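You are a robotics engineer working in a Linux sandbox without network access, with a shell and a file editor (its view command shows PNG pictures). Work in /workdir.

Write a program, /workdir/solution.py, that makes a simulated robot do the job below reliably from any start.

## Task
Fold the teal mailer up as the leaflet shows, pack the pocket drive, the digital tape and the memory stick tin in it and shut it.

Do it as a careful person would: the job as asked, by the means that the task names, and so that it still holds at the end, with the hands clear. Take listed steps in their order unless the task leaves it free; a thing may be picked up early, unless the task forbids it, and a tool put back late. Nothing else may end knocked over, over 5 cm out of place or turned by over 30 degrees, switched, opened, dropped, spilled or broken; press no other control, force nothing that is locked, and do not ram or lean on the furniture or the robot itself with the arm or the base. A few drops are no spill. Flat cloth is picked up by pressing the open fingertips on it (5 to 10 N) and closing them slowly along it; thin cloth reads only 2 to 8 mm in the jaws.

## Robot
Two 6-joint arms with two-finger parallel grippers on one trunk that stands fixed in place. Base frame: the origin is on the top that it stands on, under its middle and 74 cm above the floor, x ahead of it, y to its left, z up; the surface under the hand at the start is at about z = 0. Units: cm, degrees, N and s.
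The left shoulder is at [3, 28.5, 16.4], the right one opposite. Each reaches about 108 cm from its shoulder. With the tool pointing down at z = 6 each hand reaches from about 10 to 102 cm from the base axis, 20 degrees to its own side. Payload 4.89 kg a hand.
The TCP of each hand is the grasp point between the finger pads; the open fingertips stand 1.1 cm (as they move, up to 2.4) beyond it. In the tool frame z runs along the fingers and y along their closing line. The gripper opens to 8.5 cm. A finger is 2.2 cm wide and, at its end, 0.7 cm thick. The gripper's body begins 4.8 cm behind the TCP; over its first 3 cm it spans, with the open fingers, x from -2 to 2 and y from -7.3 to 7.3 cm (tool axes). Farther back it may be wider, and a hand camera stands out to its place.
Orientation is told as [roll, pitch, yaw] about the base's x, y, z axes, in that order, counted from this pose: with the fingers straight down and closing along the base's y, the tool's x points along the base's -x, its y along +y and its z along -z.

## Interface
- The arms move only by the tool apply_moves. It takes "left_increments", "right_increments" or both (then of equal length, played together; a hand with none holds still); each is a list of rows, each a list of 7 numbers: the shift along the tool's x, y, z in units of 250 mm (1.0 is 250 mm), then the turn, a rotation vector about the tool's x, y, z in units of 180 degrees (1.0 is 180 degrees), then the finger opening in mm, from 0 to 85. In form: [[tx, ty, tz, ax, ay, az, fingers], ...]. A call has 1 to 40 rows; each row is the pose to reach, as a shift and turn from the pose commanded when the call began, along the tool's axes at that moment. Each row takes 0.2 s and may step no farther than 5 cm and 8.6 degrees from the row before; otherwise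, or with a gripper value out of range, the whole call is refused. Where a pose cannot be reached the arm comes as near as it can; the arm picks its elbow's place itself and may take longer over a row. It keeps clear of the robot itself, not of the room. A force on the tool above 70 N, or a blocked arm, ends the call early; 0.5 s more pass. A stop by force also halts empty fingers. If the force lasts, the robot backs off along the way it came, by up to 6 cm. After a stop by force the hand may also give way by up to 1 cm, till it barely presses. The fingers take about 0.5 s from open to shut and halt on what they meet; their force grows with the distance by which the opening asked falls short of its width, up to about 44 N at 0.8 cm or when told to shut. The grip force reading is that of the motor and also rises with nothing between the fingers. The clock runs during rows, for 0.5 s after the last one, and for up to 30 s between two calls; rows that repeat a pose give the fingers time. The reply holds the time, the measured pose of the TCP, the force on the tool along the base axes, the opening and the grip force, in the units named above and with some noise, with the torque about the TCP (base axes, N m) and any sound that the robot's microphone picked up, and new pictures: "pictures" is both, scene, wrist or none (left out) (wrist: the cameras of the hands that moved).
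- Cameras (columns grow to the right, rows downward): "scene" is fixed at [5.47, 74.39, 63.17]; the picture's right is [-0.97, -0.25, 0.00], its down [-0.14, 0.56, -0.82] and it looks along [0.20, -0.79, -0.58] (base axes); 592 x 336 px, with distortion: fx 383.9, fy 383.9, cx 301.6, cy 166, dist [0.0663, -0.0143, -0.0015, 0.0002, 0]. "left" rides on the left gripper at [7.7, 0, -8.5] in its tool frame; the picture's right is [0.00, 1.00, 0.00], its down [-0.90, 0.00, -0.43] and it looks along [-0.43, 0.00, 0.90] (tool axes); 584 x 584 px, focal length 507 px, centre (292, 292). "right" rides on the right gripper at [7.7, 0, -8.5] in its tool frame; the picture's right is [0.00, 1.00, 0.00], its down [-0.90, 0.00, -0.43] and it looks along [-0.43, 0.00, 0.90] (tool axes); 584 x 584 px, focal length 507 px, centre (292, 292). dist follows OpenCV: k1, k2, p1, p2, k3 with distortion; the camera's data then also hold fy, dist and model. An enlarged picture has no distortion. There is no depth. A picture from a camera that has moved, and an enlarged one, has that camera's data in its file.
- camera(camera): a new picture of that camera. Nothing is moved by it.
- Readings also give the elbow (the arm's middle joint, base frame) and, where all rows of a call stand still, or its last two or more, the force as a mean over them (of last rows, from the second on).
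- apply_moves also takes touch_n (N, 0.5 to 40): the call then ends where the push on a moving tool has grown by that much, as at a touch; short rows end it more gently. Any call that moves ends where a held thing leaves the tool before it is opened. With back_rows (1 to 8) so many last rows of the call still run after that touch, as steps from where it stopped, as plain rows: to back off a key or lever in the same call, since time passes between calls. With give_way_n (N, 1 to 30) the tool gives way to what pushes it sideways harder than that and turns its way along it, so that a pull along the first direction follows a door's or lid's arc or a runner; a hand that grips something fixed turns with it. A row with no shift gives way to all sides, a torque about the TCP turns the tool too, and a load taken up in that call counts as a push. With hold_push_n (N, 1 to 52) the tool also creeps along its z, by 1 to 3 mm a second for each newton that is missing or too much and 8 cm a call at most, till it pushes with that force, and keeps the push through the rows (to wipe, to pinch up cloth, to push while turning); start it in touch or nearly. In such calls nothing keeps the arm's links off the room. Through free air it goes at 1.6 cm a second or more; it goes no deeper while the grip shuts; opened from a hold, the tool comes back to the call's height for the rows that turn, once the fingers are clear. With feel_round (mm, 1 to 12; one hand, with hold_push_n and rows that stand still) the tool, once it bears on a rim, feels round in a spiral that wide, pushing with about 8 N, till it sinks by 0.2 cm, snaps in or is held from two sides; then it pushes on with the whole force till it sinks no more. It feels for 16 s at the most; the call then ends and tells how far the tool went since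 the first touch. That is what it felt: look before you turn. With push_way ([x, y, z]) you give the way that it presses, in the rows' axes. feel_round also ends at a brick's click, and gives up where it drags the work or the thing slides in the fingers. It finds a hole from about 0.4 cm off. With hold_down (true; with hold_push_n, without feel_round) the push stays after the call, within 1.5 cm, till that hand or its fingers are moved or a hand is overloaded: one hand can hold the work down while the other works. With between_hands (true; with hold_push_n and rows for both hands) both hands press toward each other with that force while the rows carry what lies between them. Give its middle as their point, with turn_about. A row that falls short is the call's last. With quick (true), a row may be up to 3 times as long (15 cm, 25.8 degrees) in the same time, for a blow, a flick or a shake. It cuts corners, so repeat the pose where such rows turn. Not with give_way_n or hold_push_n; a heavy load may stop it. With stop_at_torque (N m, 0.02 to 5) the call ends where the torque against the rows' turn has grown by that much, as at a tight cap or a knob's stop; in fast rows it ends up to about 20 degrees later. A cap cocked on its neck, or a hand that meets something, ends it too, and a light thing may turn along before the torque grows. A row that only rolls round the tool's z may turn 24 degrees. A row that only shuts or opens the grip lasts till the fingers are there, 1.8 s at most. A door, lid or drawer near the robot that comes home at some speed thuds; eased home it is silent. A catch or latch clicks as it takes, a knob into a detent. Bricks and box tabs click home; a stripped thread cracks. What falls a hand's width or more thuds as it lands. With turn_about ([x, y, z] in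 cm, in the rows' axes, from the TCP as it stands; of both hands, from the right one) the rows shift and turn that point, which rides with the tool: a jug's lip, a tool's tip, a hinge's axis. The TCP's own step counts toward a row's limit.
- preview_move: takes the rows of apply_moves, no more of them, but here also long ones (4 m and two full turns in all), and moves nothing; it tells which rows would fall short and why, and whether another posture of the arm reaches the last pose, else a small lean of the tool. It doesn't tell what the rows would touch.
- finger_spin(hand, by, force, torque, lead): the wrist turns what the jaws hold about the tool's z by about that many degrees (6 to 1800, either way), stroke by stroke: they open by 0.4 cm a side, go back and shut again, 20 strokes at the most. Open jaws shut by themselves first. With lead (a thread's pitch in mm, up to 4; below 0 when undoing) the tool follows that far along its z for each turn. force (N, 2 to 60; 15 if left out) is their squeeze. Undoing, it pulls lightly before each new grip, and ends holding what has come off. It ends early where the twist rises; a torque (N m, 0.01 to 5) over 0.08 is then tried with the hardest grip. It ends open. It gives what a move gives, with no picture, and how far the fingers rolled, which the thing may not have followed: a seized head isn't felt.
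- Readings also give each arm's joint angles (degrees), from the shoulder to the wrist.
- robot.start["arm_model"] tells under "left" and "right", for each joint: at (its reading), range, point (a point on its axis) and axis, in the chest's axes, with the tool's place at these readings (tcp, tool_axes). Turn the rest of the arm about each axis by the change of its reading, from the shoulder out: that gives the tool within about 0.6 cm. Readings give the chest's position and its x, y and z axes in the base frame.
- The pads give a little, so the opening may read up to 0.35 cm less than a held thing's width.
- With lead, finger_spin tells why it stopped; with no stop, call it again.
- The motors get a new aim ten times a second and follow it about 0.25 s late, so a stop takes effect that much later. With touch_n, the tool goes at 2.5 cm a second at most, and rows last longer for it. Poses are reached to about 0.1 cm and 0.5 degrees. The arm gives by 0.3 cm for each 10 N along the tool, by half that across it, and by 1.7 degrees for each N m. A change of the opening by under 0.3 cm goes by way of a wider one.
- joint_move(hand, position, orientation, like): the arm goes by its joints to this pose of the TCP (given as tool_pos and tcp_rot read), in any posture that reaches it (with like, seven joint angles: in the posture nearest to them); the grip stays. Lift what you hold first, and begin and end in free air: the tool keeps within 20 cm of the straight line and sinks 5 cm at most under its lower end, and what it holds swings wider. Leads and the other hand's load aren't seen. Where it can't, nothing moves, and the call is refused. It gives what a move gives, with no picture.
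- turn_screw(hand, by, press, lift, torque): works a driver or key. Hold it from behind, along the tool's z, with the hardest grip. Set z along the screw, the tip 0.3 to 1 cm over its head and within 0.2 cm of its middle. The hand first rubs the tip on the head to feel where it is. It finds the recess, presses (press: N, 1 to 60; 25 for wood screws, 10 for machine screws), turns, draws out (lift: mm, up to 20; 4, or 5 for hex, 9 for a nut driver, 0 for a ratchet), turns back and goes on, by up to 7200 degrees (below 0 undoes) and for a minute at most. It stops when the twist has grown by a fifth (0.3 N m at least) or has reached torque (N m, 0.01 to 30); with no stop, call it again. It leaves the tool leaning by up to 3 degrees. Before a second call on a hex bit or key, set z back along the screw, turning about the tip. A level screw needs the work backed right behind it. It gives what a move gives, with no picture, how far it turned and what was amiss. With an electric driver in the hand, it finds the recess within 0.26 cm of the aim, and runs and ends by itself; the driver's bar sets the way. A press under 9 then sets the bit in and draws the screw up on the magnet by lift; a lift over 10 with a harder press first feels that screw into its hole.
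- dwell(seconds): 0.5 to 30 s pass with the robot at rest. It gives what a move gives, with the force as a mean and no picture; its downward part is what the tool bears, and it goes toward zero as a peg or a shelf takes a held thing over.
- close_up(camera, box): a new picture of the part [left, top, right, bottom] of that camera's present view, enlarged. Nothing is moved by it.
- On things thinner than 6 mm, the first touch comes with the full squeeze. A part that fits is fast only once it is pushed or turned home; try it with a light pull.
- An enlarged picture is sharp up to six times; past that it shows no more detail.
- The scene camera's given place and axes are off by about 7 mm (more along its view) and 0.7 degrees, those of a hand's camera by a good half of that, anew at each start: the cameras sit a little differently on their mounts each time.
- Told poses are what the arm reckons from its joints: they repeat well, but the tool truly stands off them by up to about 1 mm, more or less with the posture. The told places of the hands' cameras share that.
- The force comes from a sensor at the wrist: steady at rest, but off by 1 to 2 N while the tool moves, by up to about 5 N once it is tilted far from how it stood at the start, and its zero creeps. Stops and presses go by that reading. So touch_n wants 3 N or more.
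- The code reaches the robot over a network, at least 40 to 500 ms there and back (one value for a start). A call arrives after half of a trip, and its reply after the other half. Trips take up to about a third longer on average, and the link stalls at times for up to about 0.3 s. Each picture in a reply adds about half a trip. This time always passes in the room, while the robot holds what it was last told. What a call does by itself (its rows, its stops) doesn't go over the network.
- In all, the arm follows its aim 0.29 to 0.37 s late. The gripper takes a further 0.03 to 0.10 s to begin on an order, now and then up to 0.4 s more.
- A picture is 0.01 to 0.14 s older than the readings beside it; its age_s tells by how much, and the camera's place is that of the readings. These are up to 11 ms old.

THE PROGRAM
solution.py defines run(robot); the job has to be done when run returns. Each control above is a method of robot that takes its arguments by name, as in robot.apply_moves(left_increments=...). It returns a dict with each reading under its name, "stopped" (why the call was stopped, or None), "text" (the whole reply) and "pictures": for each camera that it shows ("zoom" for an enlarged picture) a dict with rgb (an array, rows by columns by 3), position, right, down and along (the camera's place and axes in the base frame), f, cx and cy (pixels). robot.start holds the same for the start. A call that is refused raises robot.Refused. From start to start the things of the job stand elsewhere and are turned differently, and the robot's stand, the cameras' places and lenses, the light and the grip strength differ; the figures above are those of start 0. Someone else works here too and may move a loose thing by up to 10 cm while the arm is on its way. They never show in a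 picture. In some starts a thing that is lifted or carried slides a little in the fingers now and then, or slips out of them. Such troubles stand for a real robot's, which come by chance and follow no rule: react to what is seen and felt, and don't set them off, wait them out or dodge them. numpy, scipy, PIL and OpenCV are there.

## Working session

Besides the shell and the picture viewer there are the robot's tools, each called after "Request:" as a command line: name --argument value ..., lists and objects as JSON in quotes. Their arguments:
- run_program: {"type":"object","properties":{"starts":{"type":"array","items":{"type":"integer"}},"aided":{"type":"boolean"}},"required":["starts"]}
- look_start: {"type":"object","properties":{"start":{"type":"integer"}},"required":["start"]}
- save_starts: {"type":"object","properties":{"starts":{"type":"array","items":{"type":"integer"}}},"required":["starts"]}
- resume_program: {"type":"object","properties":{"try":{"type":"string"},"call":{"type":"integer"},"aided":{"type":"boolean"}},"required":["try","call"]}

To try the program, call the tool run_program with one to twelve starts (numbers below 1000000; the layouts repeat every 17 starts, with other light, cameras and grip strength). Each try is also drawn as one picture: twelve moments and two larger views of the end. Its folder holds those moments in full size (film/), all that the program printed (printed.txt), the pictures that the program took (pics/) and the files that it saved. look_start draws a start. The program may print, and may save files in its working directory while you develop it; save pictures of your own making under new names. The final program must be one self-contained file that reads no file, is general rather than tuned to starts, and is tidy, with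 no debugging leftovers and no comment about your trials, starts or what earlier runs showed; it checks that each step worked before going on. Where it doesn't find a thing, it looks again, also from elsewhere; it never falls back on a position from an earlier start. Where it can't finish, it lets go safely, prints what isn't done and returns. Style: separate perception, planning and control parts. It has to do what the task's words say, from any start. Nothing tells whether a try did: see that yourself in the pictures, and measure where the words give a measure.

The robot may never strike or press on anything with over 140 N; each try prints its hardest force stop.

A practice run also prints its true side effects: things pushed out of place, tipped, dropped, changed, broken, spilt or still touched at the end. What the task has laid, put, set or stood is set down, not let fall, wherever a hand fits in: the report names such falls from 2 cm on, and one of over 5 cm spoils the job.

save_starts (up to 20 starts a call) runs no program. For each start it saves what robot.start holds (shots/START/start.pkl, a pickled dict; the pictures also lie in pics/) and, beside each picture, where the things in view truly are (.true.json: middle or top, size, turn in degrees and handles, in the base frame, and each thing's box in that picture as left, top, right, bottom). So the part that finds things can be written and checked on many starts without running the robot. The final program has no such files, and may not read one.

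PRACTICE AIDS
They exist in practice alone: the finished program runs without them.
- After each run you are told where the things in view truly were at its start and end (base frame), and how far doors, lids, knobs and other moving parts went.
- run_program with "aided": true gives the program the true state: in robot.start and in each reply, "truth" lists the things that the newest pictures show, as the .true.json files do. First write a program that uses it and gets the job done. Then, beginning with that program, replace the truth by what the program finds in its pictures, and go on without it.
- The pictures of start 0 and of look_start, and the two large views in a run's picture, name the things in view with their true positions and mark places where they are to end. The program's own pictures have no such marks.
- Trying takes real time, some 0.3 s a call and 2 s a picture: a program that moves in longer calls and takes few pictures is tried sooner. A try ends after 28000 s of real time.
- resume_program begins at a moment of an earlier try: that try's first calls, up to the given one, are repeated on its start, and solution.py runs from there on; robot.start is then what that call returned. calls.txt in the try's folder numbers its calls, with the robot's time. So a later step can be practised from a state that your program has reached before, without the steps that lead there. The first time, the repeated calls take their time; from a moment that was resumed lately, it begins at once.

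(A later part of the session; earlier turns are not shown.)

View /workdir/runs/013_start1/pics/000_scene.png

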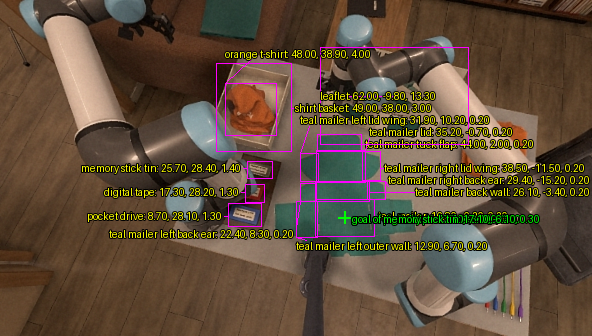

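View /workdir/runs/011_start47/film.png

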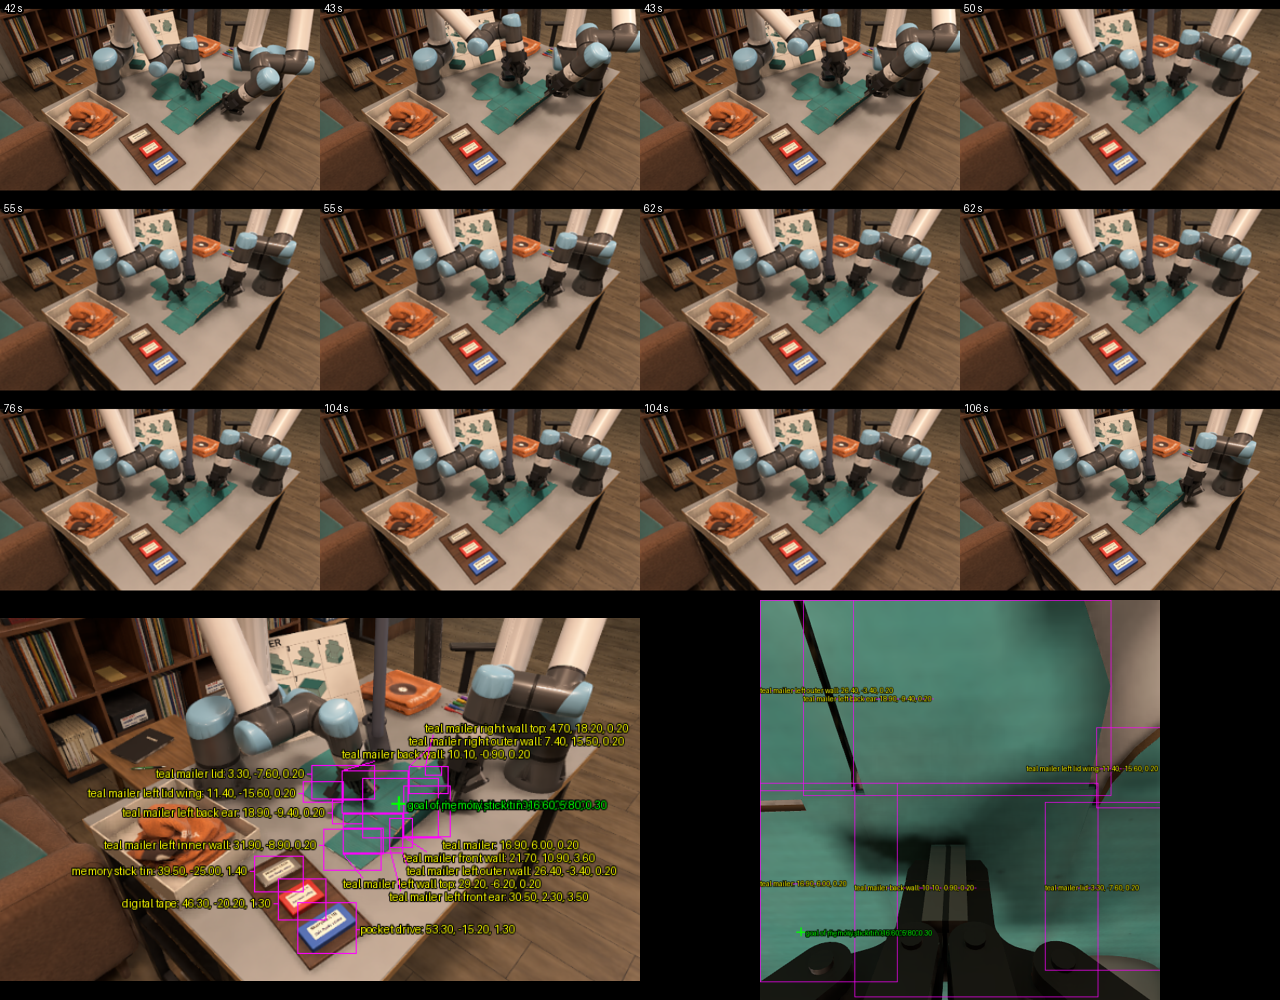

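```bash
cd /workdir && ls tmp | head -50; sed -n '/^def run/,$p' runs/009_start47/solution.py; cat runs/009_start47/log.txt; sed -n '/^def run/,$p' runs/011_start47/solution.py; cat runs/011_start47/log.txt
```

```text
g0.png
g1.png
m.png
o.png
def run(robot):
    A = Arms(robot); F = true_frame(robot.start); V = variant(robot)
    narrow, N, pre, over, n = {13: (0, 15, 0.3, 1.0, 10), 30: (1, 25, 0.4, 0.6, 10), 47: (0, 25, 0.4, 0.6, 5)}[V]
    def lift(h, o, d, hinge, L, name, top, hx):
        """d: outward direction (box frame)"""
        nonlocal F
        F = true_frame(A.last)
        d = np.array([*d, 0.0]); e = np.cross([0,0,1], d); up = np.array([0,0,1.0])
        Ro = F.M @ axes(-up + 0.3*d, hx)
        Rb = axes(-up, d if narrow else e)
        off = Rb.T @ (-d * (1.1 if narrow else 0.65)) + [0,0,2.4]
        def pose(r, z, lean=0):
            R = F.M @ Rot.from_rotvec(e * np.radians(lean)).as_matrix() @ Rb
            return F.p(*(d*r + up*z)) - R @ off, R
        def cur():
            p = F.inv(A.meas(h)[0] + A.meas(h)[1] @ off); return np.array([p @ d, p[2]])
        def rp(tag):
            r = A.last; f = F.M.T @ r[h+'_contact_force']; G = true_frame(r)
            log(tag, np.round(cur(),2), np.round([f@d, f@e, f[2]],1), [ang(r,k) for k in name], np.round(F.inv(G.c)[:2],1), G.yaw, (r['stopped'] or '')[30:60])
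        A.play({o: A.line(o, F.p(*(-d*4+up*10)), Ro, 0), h: A.line(h, *pose(hinge+L+0.7, 8), 0)})
        A.play({o: A.line(o, F.p(*(-d*4+up*3.1)), Ro, 0, 2), h: A.line(h, *pose(hinge+L+0.7, 0.2), 0, 2)})
        A.play({o: [(*A.cmd[o], 0)]*6}, hold_push_n=N, hold_down=True, push_way=(Ro.T @ [0,0,-1]).tolist())
        A.go(h, *pose(hinge+L+0.7,-0.3), step=0.04, touch_n=3); rp('touch')
        z = cur()[1]
        A.go(h, *pose(hinge+L-0.7,z), step=0.08, touch_n=4); rp('edge')
        r0 = cur()[0]
        path = [(*pose(r0 - pre*k/2, z), 0) for k in (1,2)]
        for k in range(1, n+1):
            t = np.radians(top) * k / n
            path.append((*pose(r0 - pre - L*(1-np.cos(t)) - over*k/n, z + L*np.sin(t)), 0))
        A.play({h: path}); rp('arc')
        c = cur()
        A.go(h, *pose(c[0]+3, c[1]), step=1); rp('let go')
        zoom(A, F.p(*(d*hinge)), 55)
        a = sum(ang(A.last, k) or 0 for k in name)
        if a > 8:
            F = true_frame(A.last); t = np.radians(a)
            A.go(h, *pose(hinge+L+2, 1.6, 30), step=1)
            A.go(h, *pose(hinge+4.5, 1.6, 30), step=0.5); rp('under')
            A.go(h, *pose(hinge+3, 4, 30), step=0.5); rp('up')
            for r, zz in ((0.15, 4.5), (-1.5, 4.3), (-3, 3.5), (-4, 2.5)):
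                A.go(h, *pose(hinge+r, zz, 30), step=0.8); rp(f'push{r}')
                A.go(h, *pose(hinge+4, zz, 30), step=2); rp(f'released')
            zoom(A, F.p(*(d*hinge)), 55)
            A.last = robot.dwell(seconds=3); rp('3s')
        A.sync(o)
        A.play({k: A.line(k, [*A.cmd[k][0][:2], 14], A.cmd[k][1]) for k in (h, o)})
    lift('left', 'right', (0,-1), 6.15, 7.1, ['F'], 45, [-1,0,0])
    A.go('right', F.p(-20,0,14), A.cmd['right'][1])
    lift('right', 'left', (-1,0), 17.3, 7.15, ['lo','lt','li'], 60, [1,0,0])
touch [13.97 -0.02] [-0.3 -0.   0.4] [-0.0] [0. 0.] 133.0 the force on the tool changed 
edge [12.95  0.04] [-0.7 -0.4  0.1] [0.0] [0. 0.] 133.0  the force on the tool changed
arc [10.26  5.19] [11.2  0.5  6.7] [48.4] [0. 0.] 133.0 
let go [13.26  5.11] [-0.4 -0.1  0. ] [19.8] [0. 0.] 133.0 
   zoom M[17.7, 6.3, 0.2] y133.0 t0 F=20 B=0 L=-0 lfe=0 rfe=0 lbe=0 rbe=0 lo=0 ro=0 lt=-0 rt=-0
under [11.49  1.92] [23.4  2.9  8.2] [24.9] [-0.   0.4] 133.0 
up [9.65 4.29] [12.6  0.5  7.7] [51.6] [-0.   0.4] 133.0 
push0.15 [6.8  5.55] [10.8  7.8 35.1] [81.2] [-0.   0.4] 133.0 
released [10.14  4.43] [-0.4  0.7 -0.6] [46.8] [-0.   0.4] 133.0 
push-1.5 [4.77 4.29] [2.7 0.1 2.3] [103.4] [-0.   0.4] 133.0 
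released [10.2   4.23] [-0.8  0.5 -0.3] [50.0] [-0.   0.4] 133.0 
push-3 [3.38 3.44] [4.6 0.8 0.2] [126.1] [-0.   0.4] 133.0 
released [10.19  3.45] [-1.   0.7 -0.1] [62.6] [-0.   0.4] 133.0 
push-4 [2.7  2.67] [16.5  0.6  5.9] [140.9] [-0.   0.4] 133.0 
released [10.13  2.41] [-0.9  0.7 -0.3] [70.6] [-0.   0.4] 133.0 
   zoom M[17.4, 6.0, 0.2] y133.0 t0 F=71 B=0 L=-0 lfe=-0 rfe=-0 lbe=0 rbe=0 lo=0 ro=0 lt=-0 rt=-0
3s [10.14  2.42] [-0.8  0.9 -0.4] [70.6] [-0.   0.4] 133.0 
touch [23.36  0.34] [ 0.1 -0.1  1.1] [0.0, -0.0, 0.0] [0. 0.] 133.0  the force on the tool changed
edge [23.18  0.33] [-0.1 -0.2  0. ] [0.0, -0.0, 0.0] [0. 0.] 133.0 
arc [18.45  6.72] [-0.3 -0.5  0. ] [0.0, -0.0, 0.0] [0. 0.] 133.0 
let go [21.15  6.72] [0.2 0.4 0.2] [0.0, -0.0, 0.0] [0. 0.] 133.0 
   zoom M[17.4, 6.0, 0.2] y133.0 t0 F=71 B=0 lfe=-0 rfe=-0 lbe=0 rbe=0 lo=0 ro=0 lt=-0 rt=-0 li=0
def run(robot):
    A = Arms(robot); r = robot.camera(camera='scene'); robot.start['pictures'] = r['pictures']; F = true_frame(r)
    h, o = 'left', 'right'; up = np.array([0,0,1.0])
    Ro = F.M @ axes([0.35,0,-1], [-1,0,0])
    R = F.M @ axes([-0.2,0,-1], [1,0,0])
    P = lambda v, z, u=4: (F.p(u,v,z) - R @ [0,0,2.4], R)
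    def rp(tag):
        r = A.last; G = true_frame(r)
        log(tag, np.round(F.inv(A.meas(h)[0] + A.meas(h)[1] @ [0,0,2.4]),2), np.round(F.M.T @ r[h+'_contact_force'],1), [ang(r,k) for k in ('F','lfe','rfe')], np.round(F.inv(G.c)[:2],1), (r['stopped'] or '')[30:60])
    A.play({o: A.line(o, F.p(-7,9,10), Ro, 0), h: A.line(h, *P(-11,11), 0)})
    A.play({o: A.line(o, F.p(-7,9,3.2), Ro, 0, 2), h: A.line(h, *P(-11,5), 0, 2)})
    A.play({o: [(*A.cmd[o], 0)]*6}, hold_push_n=20, hold_down=True, push_way=(Ro.T @ [0,0,-1]).tolist())
    for z, wait in ((4.0, 3), (4.0, 5), (4.0, 10), (4.0, 25)):
        A.go(h, *P(-2.5,z), step=2); rp(f'down{z}')
        A.last = robot.dwell(seconds=wait); rp(f'waited {wait}')
        A.go(h, *P(-10,5), step=2); rp('released')
    zoom(A, F.p(0,-6,3), 55)
down4.0 [ 4.05 -2.6   4.09] [ 0.9 -5.6  1.8] [136.2, -1.5, None] [0.2 0.2] 
waited 3 [ 4.05 -2.54  4.08] [ 0.9 -4.4  1.3] [136.5, -2.7, None] [0.2 0.2] 
released [  3.98 -10.04   5.04] [-0.2  0.6 -0.2] [77.1, -1.2, None] [0.2 0.2] 
down4.0 [ 4.01 -2.65  4.12] [ 0.7 -5.1  1.1] [136.0, -1.7, None] [0.2 0.2] 
waited 5 [ 4.03 -2.61  4.11] [ 1.  -4.2  1.3] [136.3, -2.5, None] [0.3 0.3] 
released [ 3.99 -9.98  5.06] [-0.2  0.6 -0.5] [78.6, -1.2, None] [0.2 0.2] 
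down4.0 [ 4.01 -2.62  4.06] [ 0.7 -4.9  1.3] [136.1, -1.7, None] [0.3 0.3] 
waited 10 [ 4.04 -2.54  4.07] [ 0.7 -3.9  1. ] [136.2, -2.5, None] [0.3 0.3] 
released [ 4.07 -9.99  5.04] [ 0.1  0.3 -0.2] [78.8, -1.2, None] [0.3 0.3] 
down4.0 [ 4.07 -2.62  4.04] [ 0.5 -5.3  1.3] [135.8, -1.5, None] [0.3 0.4] 
waited 25 [ 4.04 -2.54  4.05] [ 0.8 -3.6  0.9] [135.9, -2.3, None] [0.3 0.4] 
released [ 3.98 -9.98  5.04] [ 0.1  0.7 -0.4] [78.8, -1.3, None] [0.3 0.4] 
   zoom M[16.9, 6.0, 0.2] y135.0 t0 F=79 B=0 L=0 lfe=-1 lbe=0 lo=0 ro=0 lt=-0 rt=-0 li=-0 lw=0
```

```bash
cd /workdir && ls runs/003_start16/pics runs/002_start16/pics; cat dev/mont.py dev/ortho.py dev/last.sh
```

```text
runs/002_start16/pics:
000_left.json
000_left.png
000_right.json
000_right.png
000_scene.json
000_scene.png
001_zoom.json
001_zoom.png
002_zoom.json
002_zoom.png
003_zoom.json
003_zoom.png
004_zoom.json
004_zoom.png
005_zoom.json
005_zoom.png
006_zoom.json
006_zoom.png
007_scene.json
007_scene.png

runs/003_start16/pics:
000_left.json
000_left.png
000_right.json
000_right.png
000_scene.json
000_scene.png
001_right.json
001_right.png
001_scene.json
001_scene.png
002_zoom.json
002_zoom.png
003_zoom.json
003_zoom.png
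004_zoom.json
004_zoom.png
005_zoom.json
005_zoom.png
006_zoom.json
006_zoom.png
007_right.json
007_right.png
008_zoom.json
008_zoom.png
009_zoom.json
009_zoom.png
010_right.json
010_right.png
010_scene.json
010_scene.png
011_right.json
011_right.png
011_scene.json
011_scene.png
012_right.json
012_right.png
012_scene.json
012_scene.png
013_right.json
013_right.png
013_scene.json
013_scene.png
014_right.json
014_right.png
014_scene.json
014_scene.png
#!/usr/bin/env python3
"""mont.py out cols width [r]file...  (prefix r: rotate by 180)"""
import sys, cv2, numpy as np, os
out, cols, w = sys.argv[1], int(sys.argv[2]), int(sys.argv[3])
ims=[]
for f in sys.argv[4:]:
    rot = f.startswith('r:')
    if rot: f=f[2:]
    im=cv2.imread(f)
    if rot: im=im[::-1,::-1].copy()
    im=cv2.resize(im,(w,int(im.shape[0]*w/im.shape[1])),interpolation=cv2.INTER_AREA if w<im.shape[1] else cv2.INTER_CUBIC)
    cv2.putText(im,os.path.basename(f)[:-4],(4,16),0,0.5,(0,255,255),1)
    ims.append(im)
rows=[]
for i in range(0,len(ims),cols):
    r=ims[i:i+cols]; h=max(x.shape[0] for x in r)
    r=[np.pad(x,((0,h-x.shape[0]),(0,0),(0,0))) for x in r]+[np.zeros((h,w,3),np.uint8)]*(cols-len(r))
    rows.append(np.hstack(r))
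cv2.imwrite(out,np.vstack(rows))
import pickle, numpy as np, cv2, sys
def proj(pic, P):
    d = P - np.array(pic['position'])
    z = d @ np.array(pic['along'])
    return np.stack([pic['cx'] + pic['f'] * (d @ np.array(pic['right'])) / z, pic['cy'] + pic['f'] * (d @ np.array(pic['down'])) / z], -1)
def ortho(pic, c, yaw, u0, u1, v0, v1, s, z=0.3):
    a = np.radians(yaw); ex = np.array([np.cos(a), np.sin(a), 0]); ey = np.array([-np.sin(a), np.cos(a), 0])
    U, V = np.meshgrid(np.arange(u0, u1, 1 / s), np.arange(v1, v0, -1 / s))
    P = np.array([c[0], c[1], z]) + U[..., None] * ex + V[..., None] * ey
    m = proj(pic, P).astype(np.float32) - 0.5
    return cv2.remap(pic['rgb'][:, :, ::-1].copy(), m[..., 0], m[..., 1], cv2.INTER_CUBIC)
if __name__ == '__main__':
    r = pickle.load(open('runs/003_start16/top.pkl', 'rb'))
    c = (16.2, -11.6); yaw = -100
    a = np.radians(yaw); M = np.array([[np.cos(a), np.sin(a), 0], [-np.sin(a), np.cos(a), 0], [0, 0, 1]])
    for t in r['truth']:
        if 'moves' in t:
            f = lambda p: np.round(M @ (np.array(p) - [*c, 0]), 2)
            print(t['name'], 'c', f(t['centre']), 'piv', f(t['pivot']), 'ax', np.round(M @ t['axis'], 2), [f(h) for h in t.get('handles', [])])
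    im = ortho(r['pictures']['right'], c, yaw, -30, 30, -22, 36, 18)
    for u in range(-30, 31, 5):
        cv2.line(im, ((u + 30) * 18, 0), ((u + 30) * 18, 12), (0, 255, 255)); cv2.putText(im, str(u), ((u + 30) * 18, 25), 0, 0.4, (0, 255, 255))
    for v in range(-20, 36, 5):
        cv2.line(im, (0, (36 - v) * 18), (12, (36 - v) * 18), (0, 255, 255)); cv2.putText(im, str(v), (14, (36 - v) * 18), 0, 0.4, (0, 255, 255))
    cv2.imwrite('tmp/o.png', im)
ls -d /workdir/runs/* | sort | tail -${1:-1}
```

View /workdir/tmp/o.png

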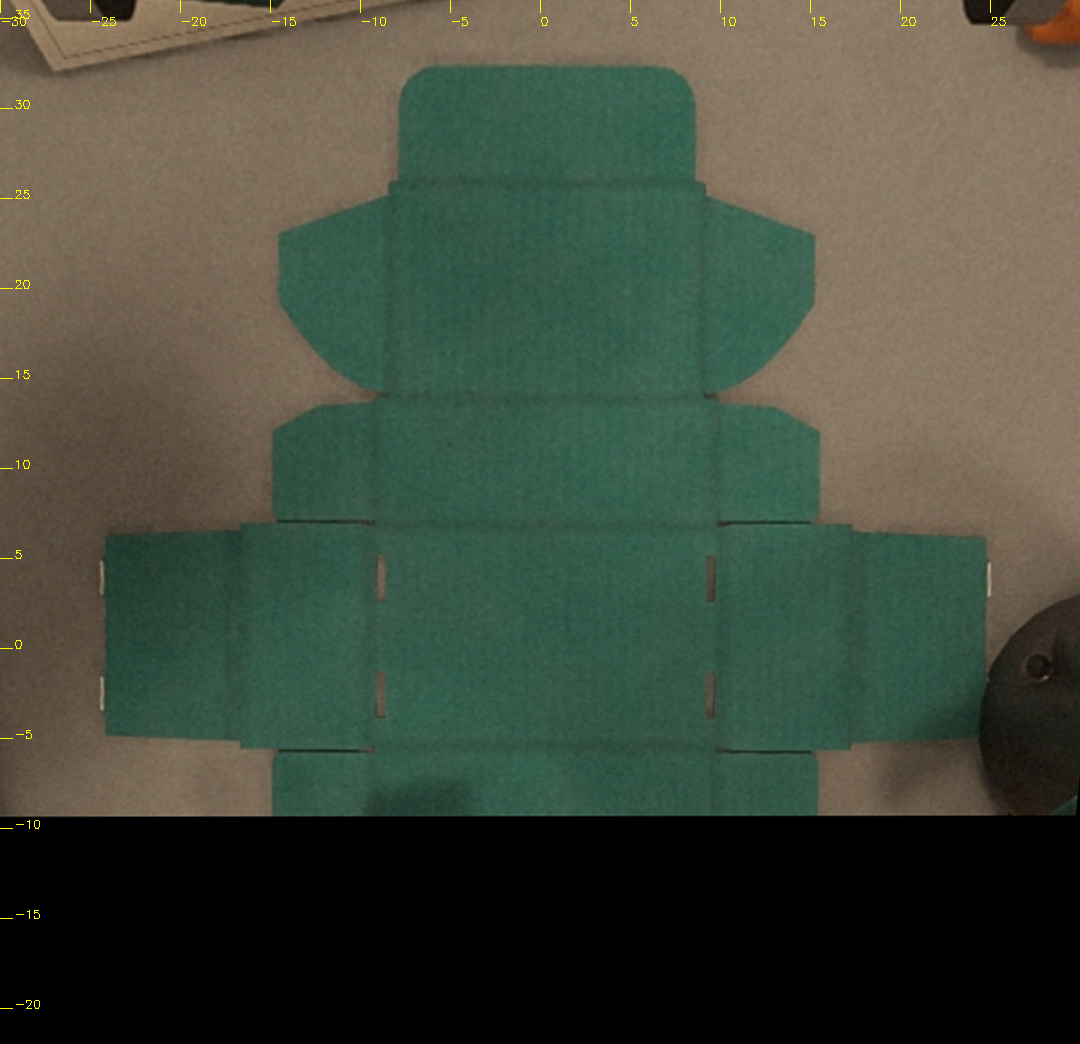

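```bash
cd /workdir && python -c "
import json,glob
for s in [1,0]:
    T={}
    for f in glob.glob(f'shots/{s}/**/*.true.json',recursive=True)+glob.glob(f'shots/{s}/*.true.json'):
        for t in json.load(open(f)) if isinstance(json.load(open(f)),list) else json.load(open(f))['things']:
            T[t['name']]=t
    for n,t in T.items():
        if not n.startswith('teal mailer '): print(s,{k:v for k,v in t.items() if k not in('box',)})
"; ls shots/1 shots/1/*
```

```text
1 {'name': 'teal mailer', 'centre': [16.8, -6.2, 0.2], 'size': [19.6, 12.3, 0.3], 'yaw': -73.0, 'tilt': 0, 'foot_top_z': [0.0, 0.3]}
1 {'name': 'pocket drive', 'centre': [8.7, 28.1, 1.3], 'size': [10.5, 5.5, 1.6], 'yaw': -89.0, 'tilt': 0, 'foot_top_z': [0.5, 2.1]}
1 {'name': 'digital tape', 'centre': [17.3, 28.2, 1.3], 'size': [8.0, 5.8, 1.6], 'yaw': -89.0, 'tilt': 0, 'foot_top_z': [0.5, 2.1]}
1 {'name': 'memory stick tin', 'centre': [25.7, 28.4, 1.4], 'size': [9.5, 4.5, 1.7], 'yaw': -89.0, 'tilt': 0, 'foot_top_z': [0.5, 2.2]}
1 {'name': 'leaflet', 'centre': [62.0, -9.8, 13.3], 'size': [42.0, 19.3, 26.5], 'yaw': -92.0, 'tilt': 0, 'foot_top_z': [0.0, 26.5]}
1 {'name': 'orange t-shirt', 'centre': [48.0, 38.9, 4.0], 'corners': [[41.2, 28.0, 0.9], [58.0, 36.1, 1.1], [54.4, 48.9, 1.3], [39.5, 42.7, 1.5]], 'top_z': 13.3, 'own_corners': [[47.5, 30.8, 0.7], [45.7, 38.4, 0.6], [57.8, 40.5, 0.6], [40.7, 32.8, 0.8]], 'lies_open': 0.17, 'neck': [53.3, 48.1, 0.7]}
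1 {'name': 'shirt basket', 'centre': [49.0, 38.0, 3.0], 'size': [23.0, 30.0, 6.0], 'yaw': -90.0, 'tilt': 0, 'foot_top_z': [0.0, 6.0]}
0 {'name': 'teal mailer', 'centre': [21.9, 10.4, 0.2], 'size': [19.6, 12.3, 0.3], 'yaw': 161.0, 'tilt': 0, 'foot_top_z': [0.0, 0.3]}
0 {'name': 'pocket drive', 'centre': [56.3, -11.6, 1.3], 'size': [10.5, 5.5, 1.6], 'yaw': 145.0, 'tilt': 0, 'foot_top_z': [0.5, 2.1]}
0 {'name': 'digital tape', 'centre': [51.3, -18.6, 1.3], 'size': [8.0, 5.8, 1.6], 'yaw': 145.0, 'tilt': 0, 'foot_top_z': [0.5, 2.1]}
0 {'name': 'memory stick tin', 'centre': [46.5, -25.5, 1.4], 'size': [9.5, 4.5, 1.7], 'yaw': 145.0, 'tilt': 0, 'foot_top_z': [0.5, 2.2]}
0 {'name': 'outgoing tray', 'centre': [51.3, -18.6, 0.5], 'size': [15.0, 27.0, 0.9], 'yaw': 145.0, 'tilt': 0, 'foot_top_z': [0.0, 0.9]}
0 {'name': 'orange t-shirt', 'centre': [36.0, -47.3, 4.0], 'corners': [[33.1, -34.8, 0.9], [26.9, -52.4, 1.1], [38.5, -59.0, 1.3], [44.7, -44.0, 1.5]], 'top_z': 13.3, 'own_corners': [[30.6, -41.3, 0.7], [37.2, -45.4, 0.6], [30.2, -55.4, 0.6], [36.9, -37.8, 0.8]], 'lies_open': 0.17, 'neck': [38.7, -57.5, 0.7]}
0 {'name': 'shirt basket', 'centre': [34.6, -47.4, 3.0], 'size': [23.0, 30.0, 6.0], 'yaw': 135.0, 'tilt': 0, 'foot_top_z': [0.0, 6.0]}
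shots/1/start.pkl

shots/1:
pics
start.pkl

shots/1/pics:
000_left.json
000_left.png
000_left.true.json
000_right.json
000_right.png
000_right.true.json
000_scene.json
000_scene.png
000_scene.true.json
```

```bash
cd /workdir && cat > dev/plan_view.py <<'E'
import json,glob,numpy as np,cv2
half=[(0,-13.25),(9.5,-13.25),(12.3,-13.1),(15.05,-11.5),(15.05,-6.3),(16.9,-6.2),(24.5,-5.6),(24.5,5.6),(16.9,6.2),(15.05,6.3),(15.05,11.5),(12.3,13.1),(8.7,13.4),(11.5,15),(13.3,16.8),(14.85,18.7),(14.85,22.4),(8.7,24.6),(8.25,25.2),(8.25,31.7),(0,31.7)]
OUT=np.array(half+[(-u,v) for u,v in half[::-1]])
def R(a): a=np.radians(a); return np.array([[np.cos(a),-np.sin(a)],[np.sin(a),np.cos(a)]])
S=2.6
def px(P): P=np.atleast_2d(P); return np.stack([(65-P[:,1])*S,(75-P[:,0])*S],1).astype(np.int32)
ims=[]
for s in range(17):
    T={}
    for f in glob.glob(f'shots/{s}/pics/*.true.json'):
        d=json.load(open(f))
        for t in (d if isinstance(d,list) else d['things']): T[t['name']]=t
    im=np.full((int(100*S),int(130*S),3),255,np.uint8)
    for c,r in (((0,0),5),((6,42),7.5),((6,-42),7.5)): cv2.circle(im,tuple(px(np.array(c))[0].tolist()),int(r*S),(0,0,0),1)
    m=T.get('teal mailer')
    if m:
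        cv2.polylines(im,[px(OUT@R(m['yaw']).T+m['centre'][:2])],True,(120,120,0),1)
        cv2.putText(im,f"{s} {m['centre'][:2]} {m['yaw']}",(2,250),0,0.45,(0,0,0))
    for n,t in T.items():
        if not n.startswith('teal') and 'size' in t:
            a,b=t['size'][:2]; cv2.polylines(im,[px(np.array([[a,b],[-a,b],[-a,-b],[a,-b]])/2@R(t['yaw']).T+t['centre'][:2])],True,(0,0,200),1)
    cv2.rectangle(im,(0,0),(im.shape[1]-1,im.shape[0]-1),(0,0,0))
    ims.append(im)
ims+= [ims[0]*0]*3
cv2.imwrite('tmp/plan.png',np.vstack([np.hstack(ims[i:i+4]) for i in range(0,20,4)]))
E
python dev/plan_view.py
```

```text
(no output)
```

View /workdir/tmp/plan.png

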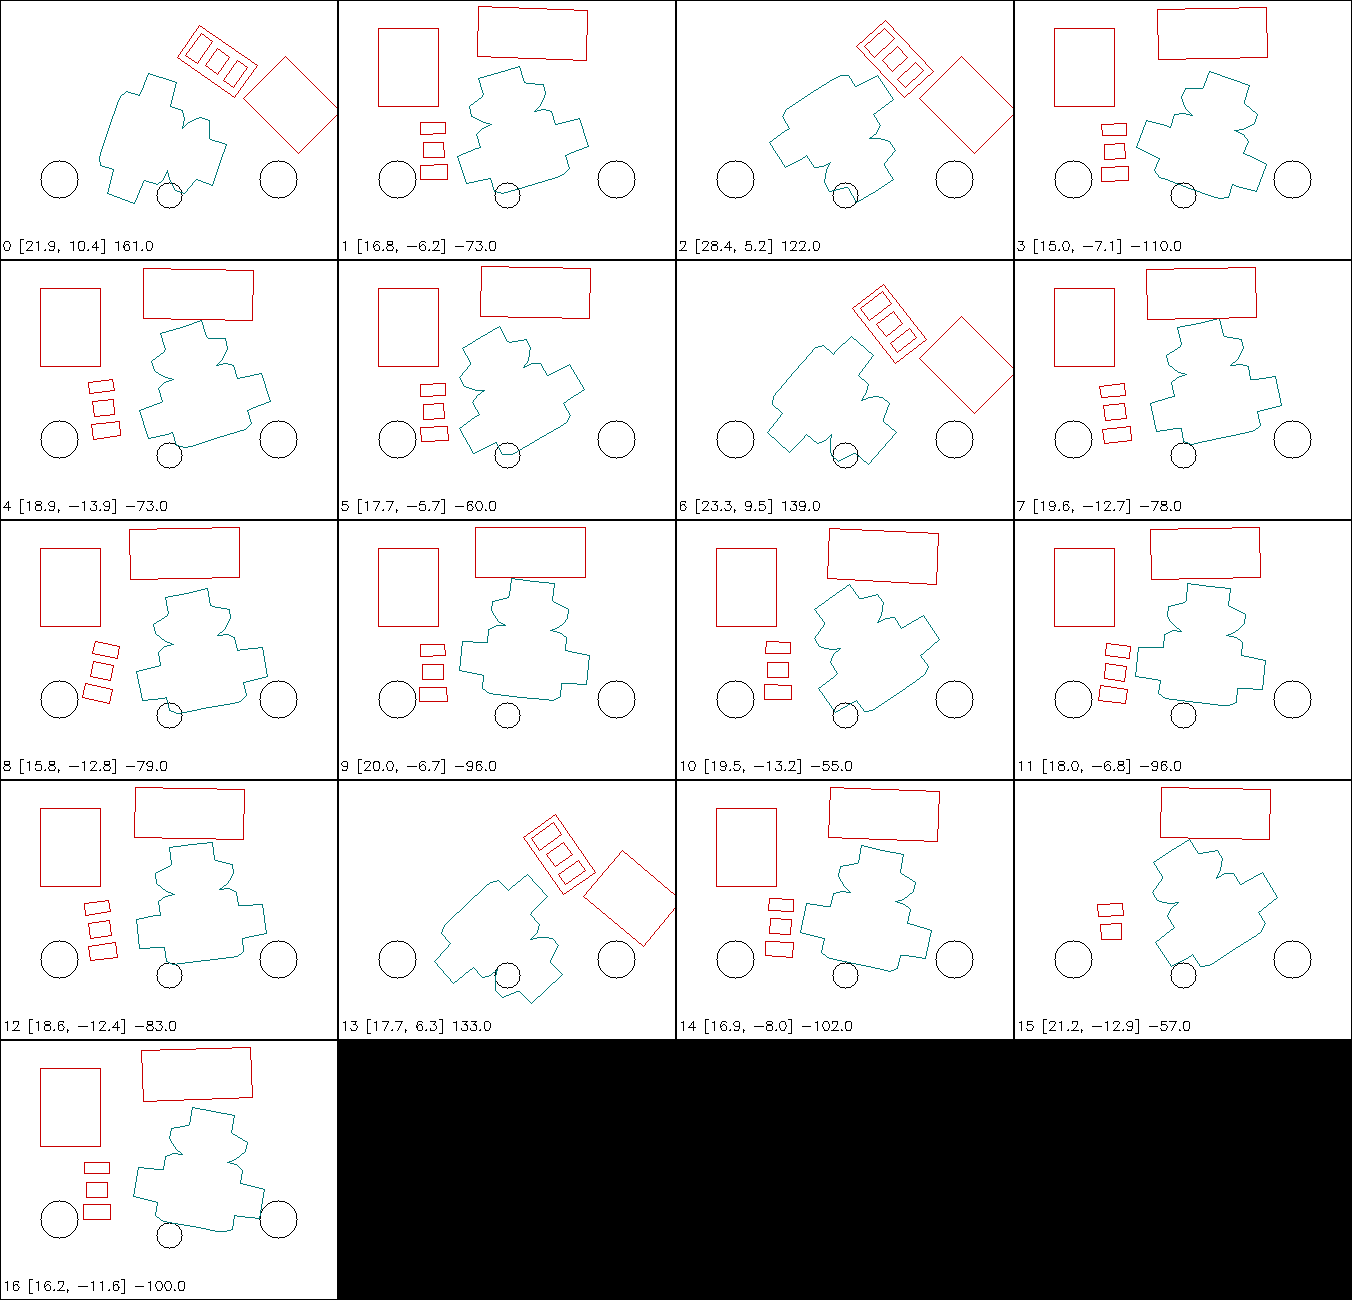

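```bash
cd /workdir
python dev/mont.py tmp/m.png 4 400 $(for s in 3 4 5 7 8 9 10 11 12 14 15 16; do echo shots/$s/pics/000_scene.png; done)
```

```text
(no output)
```

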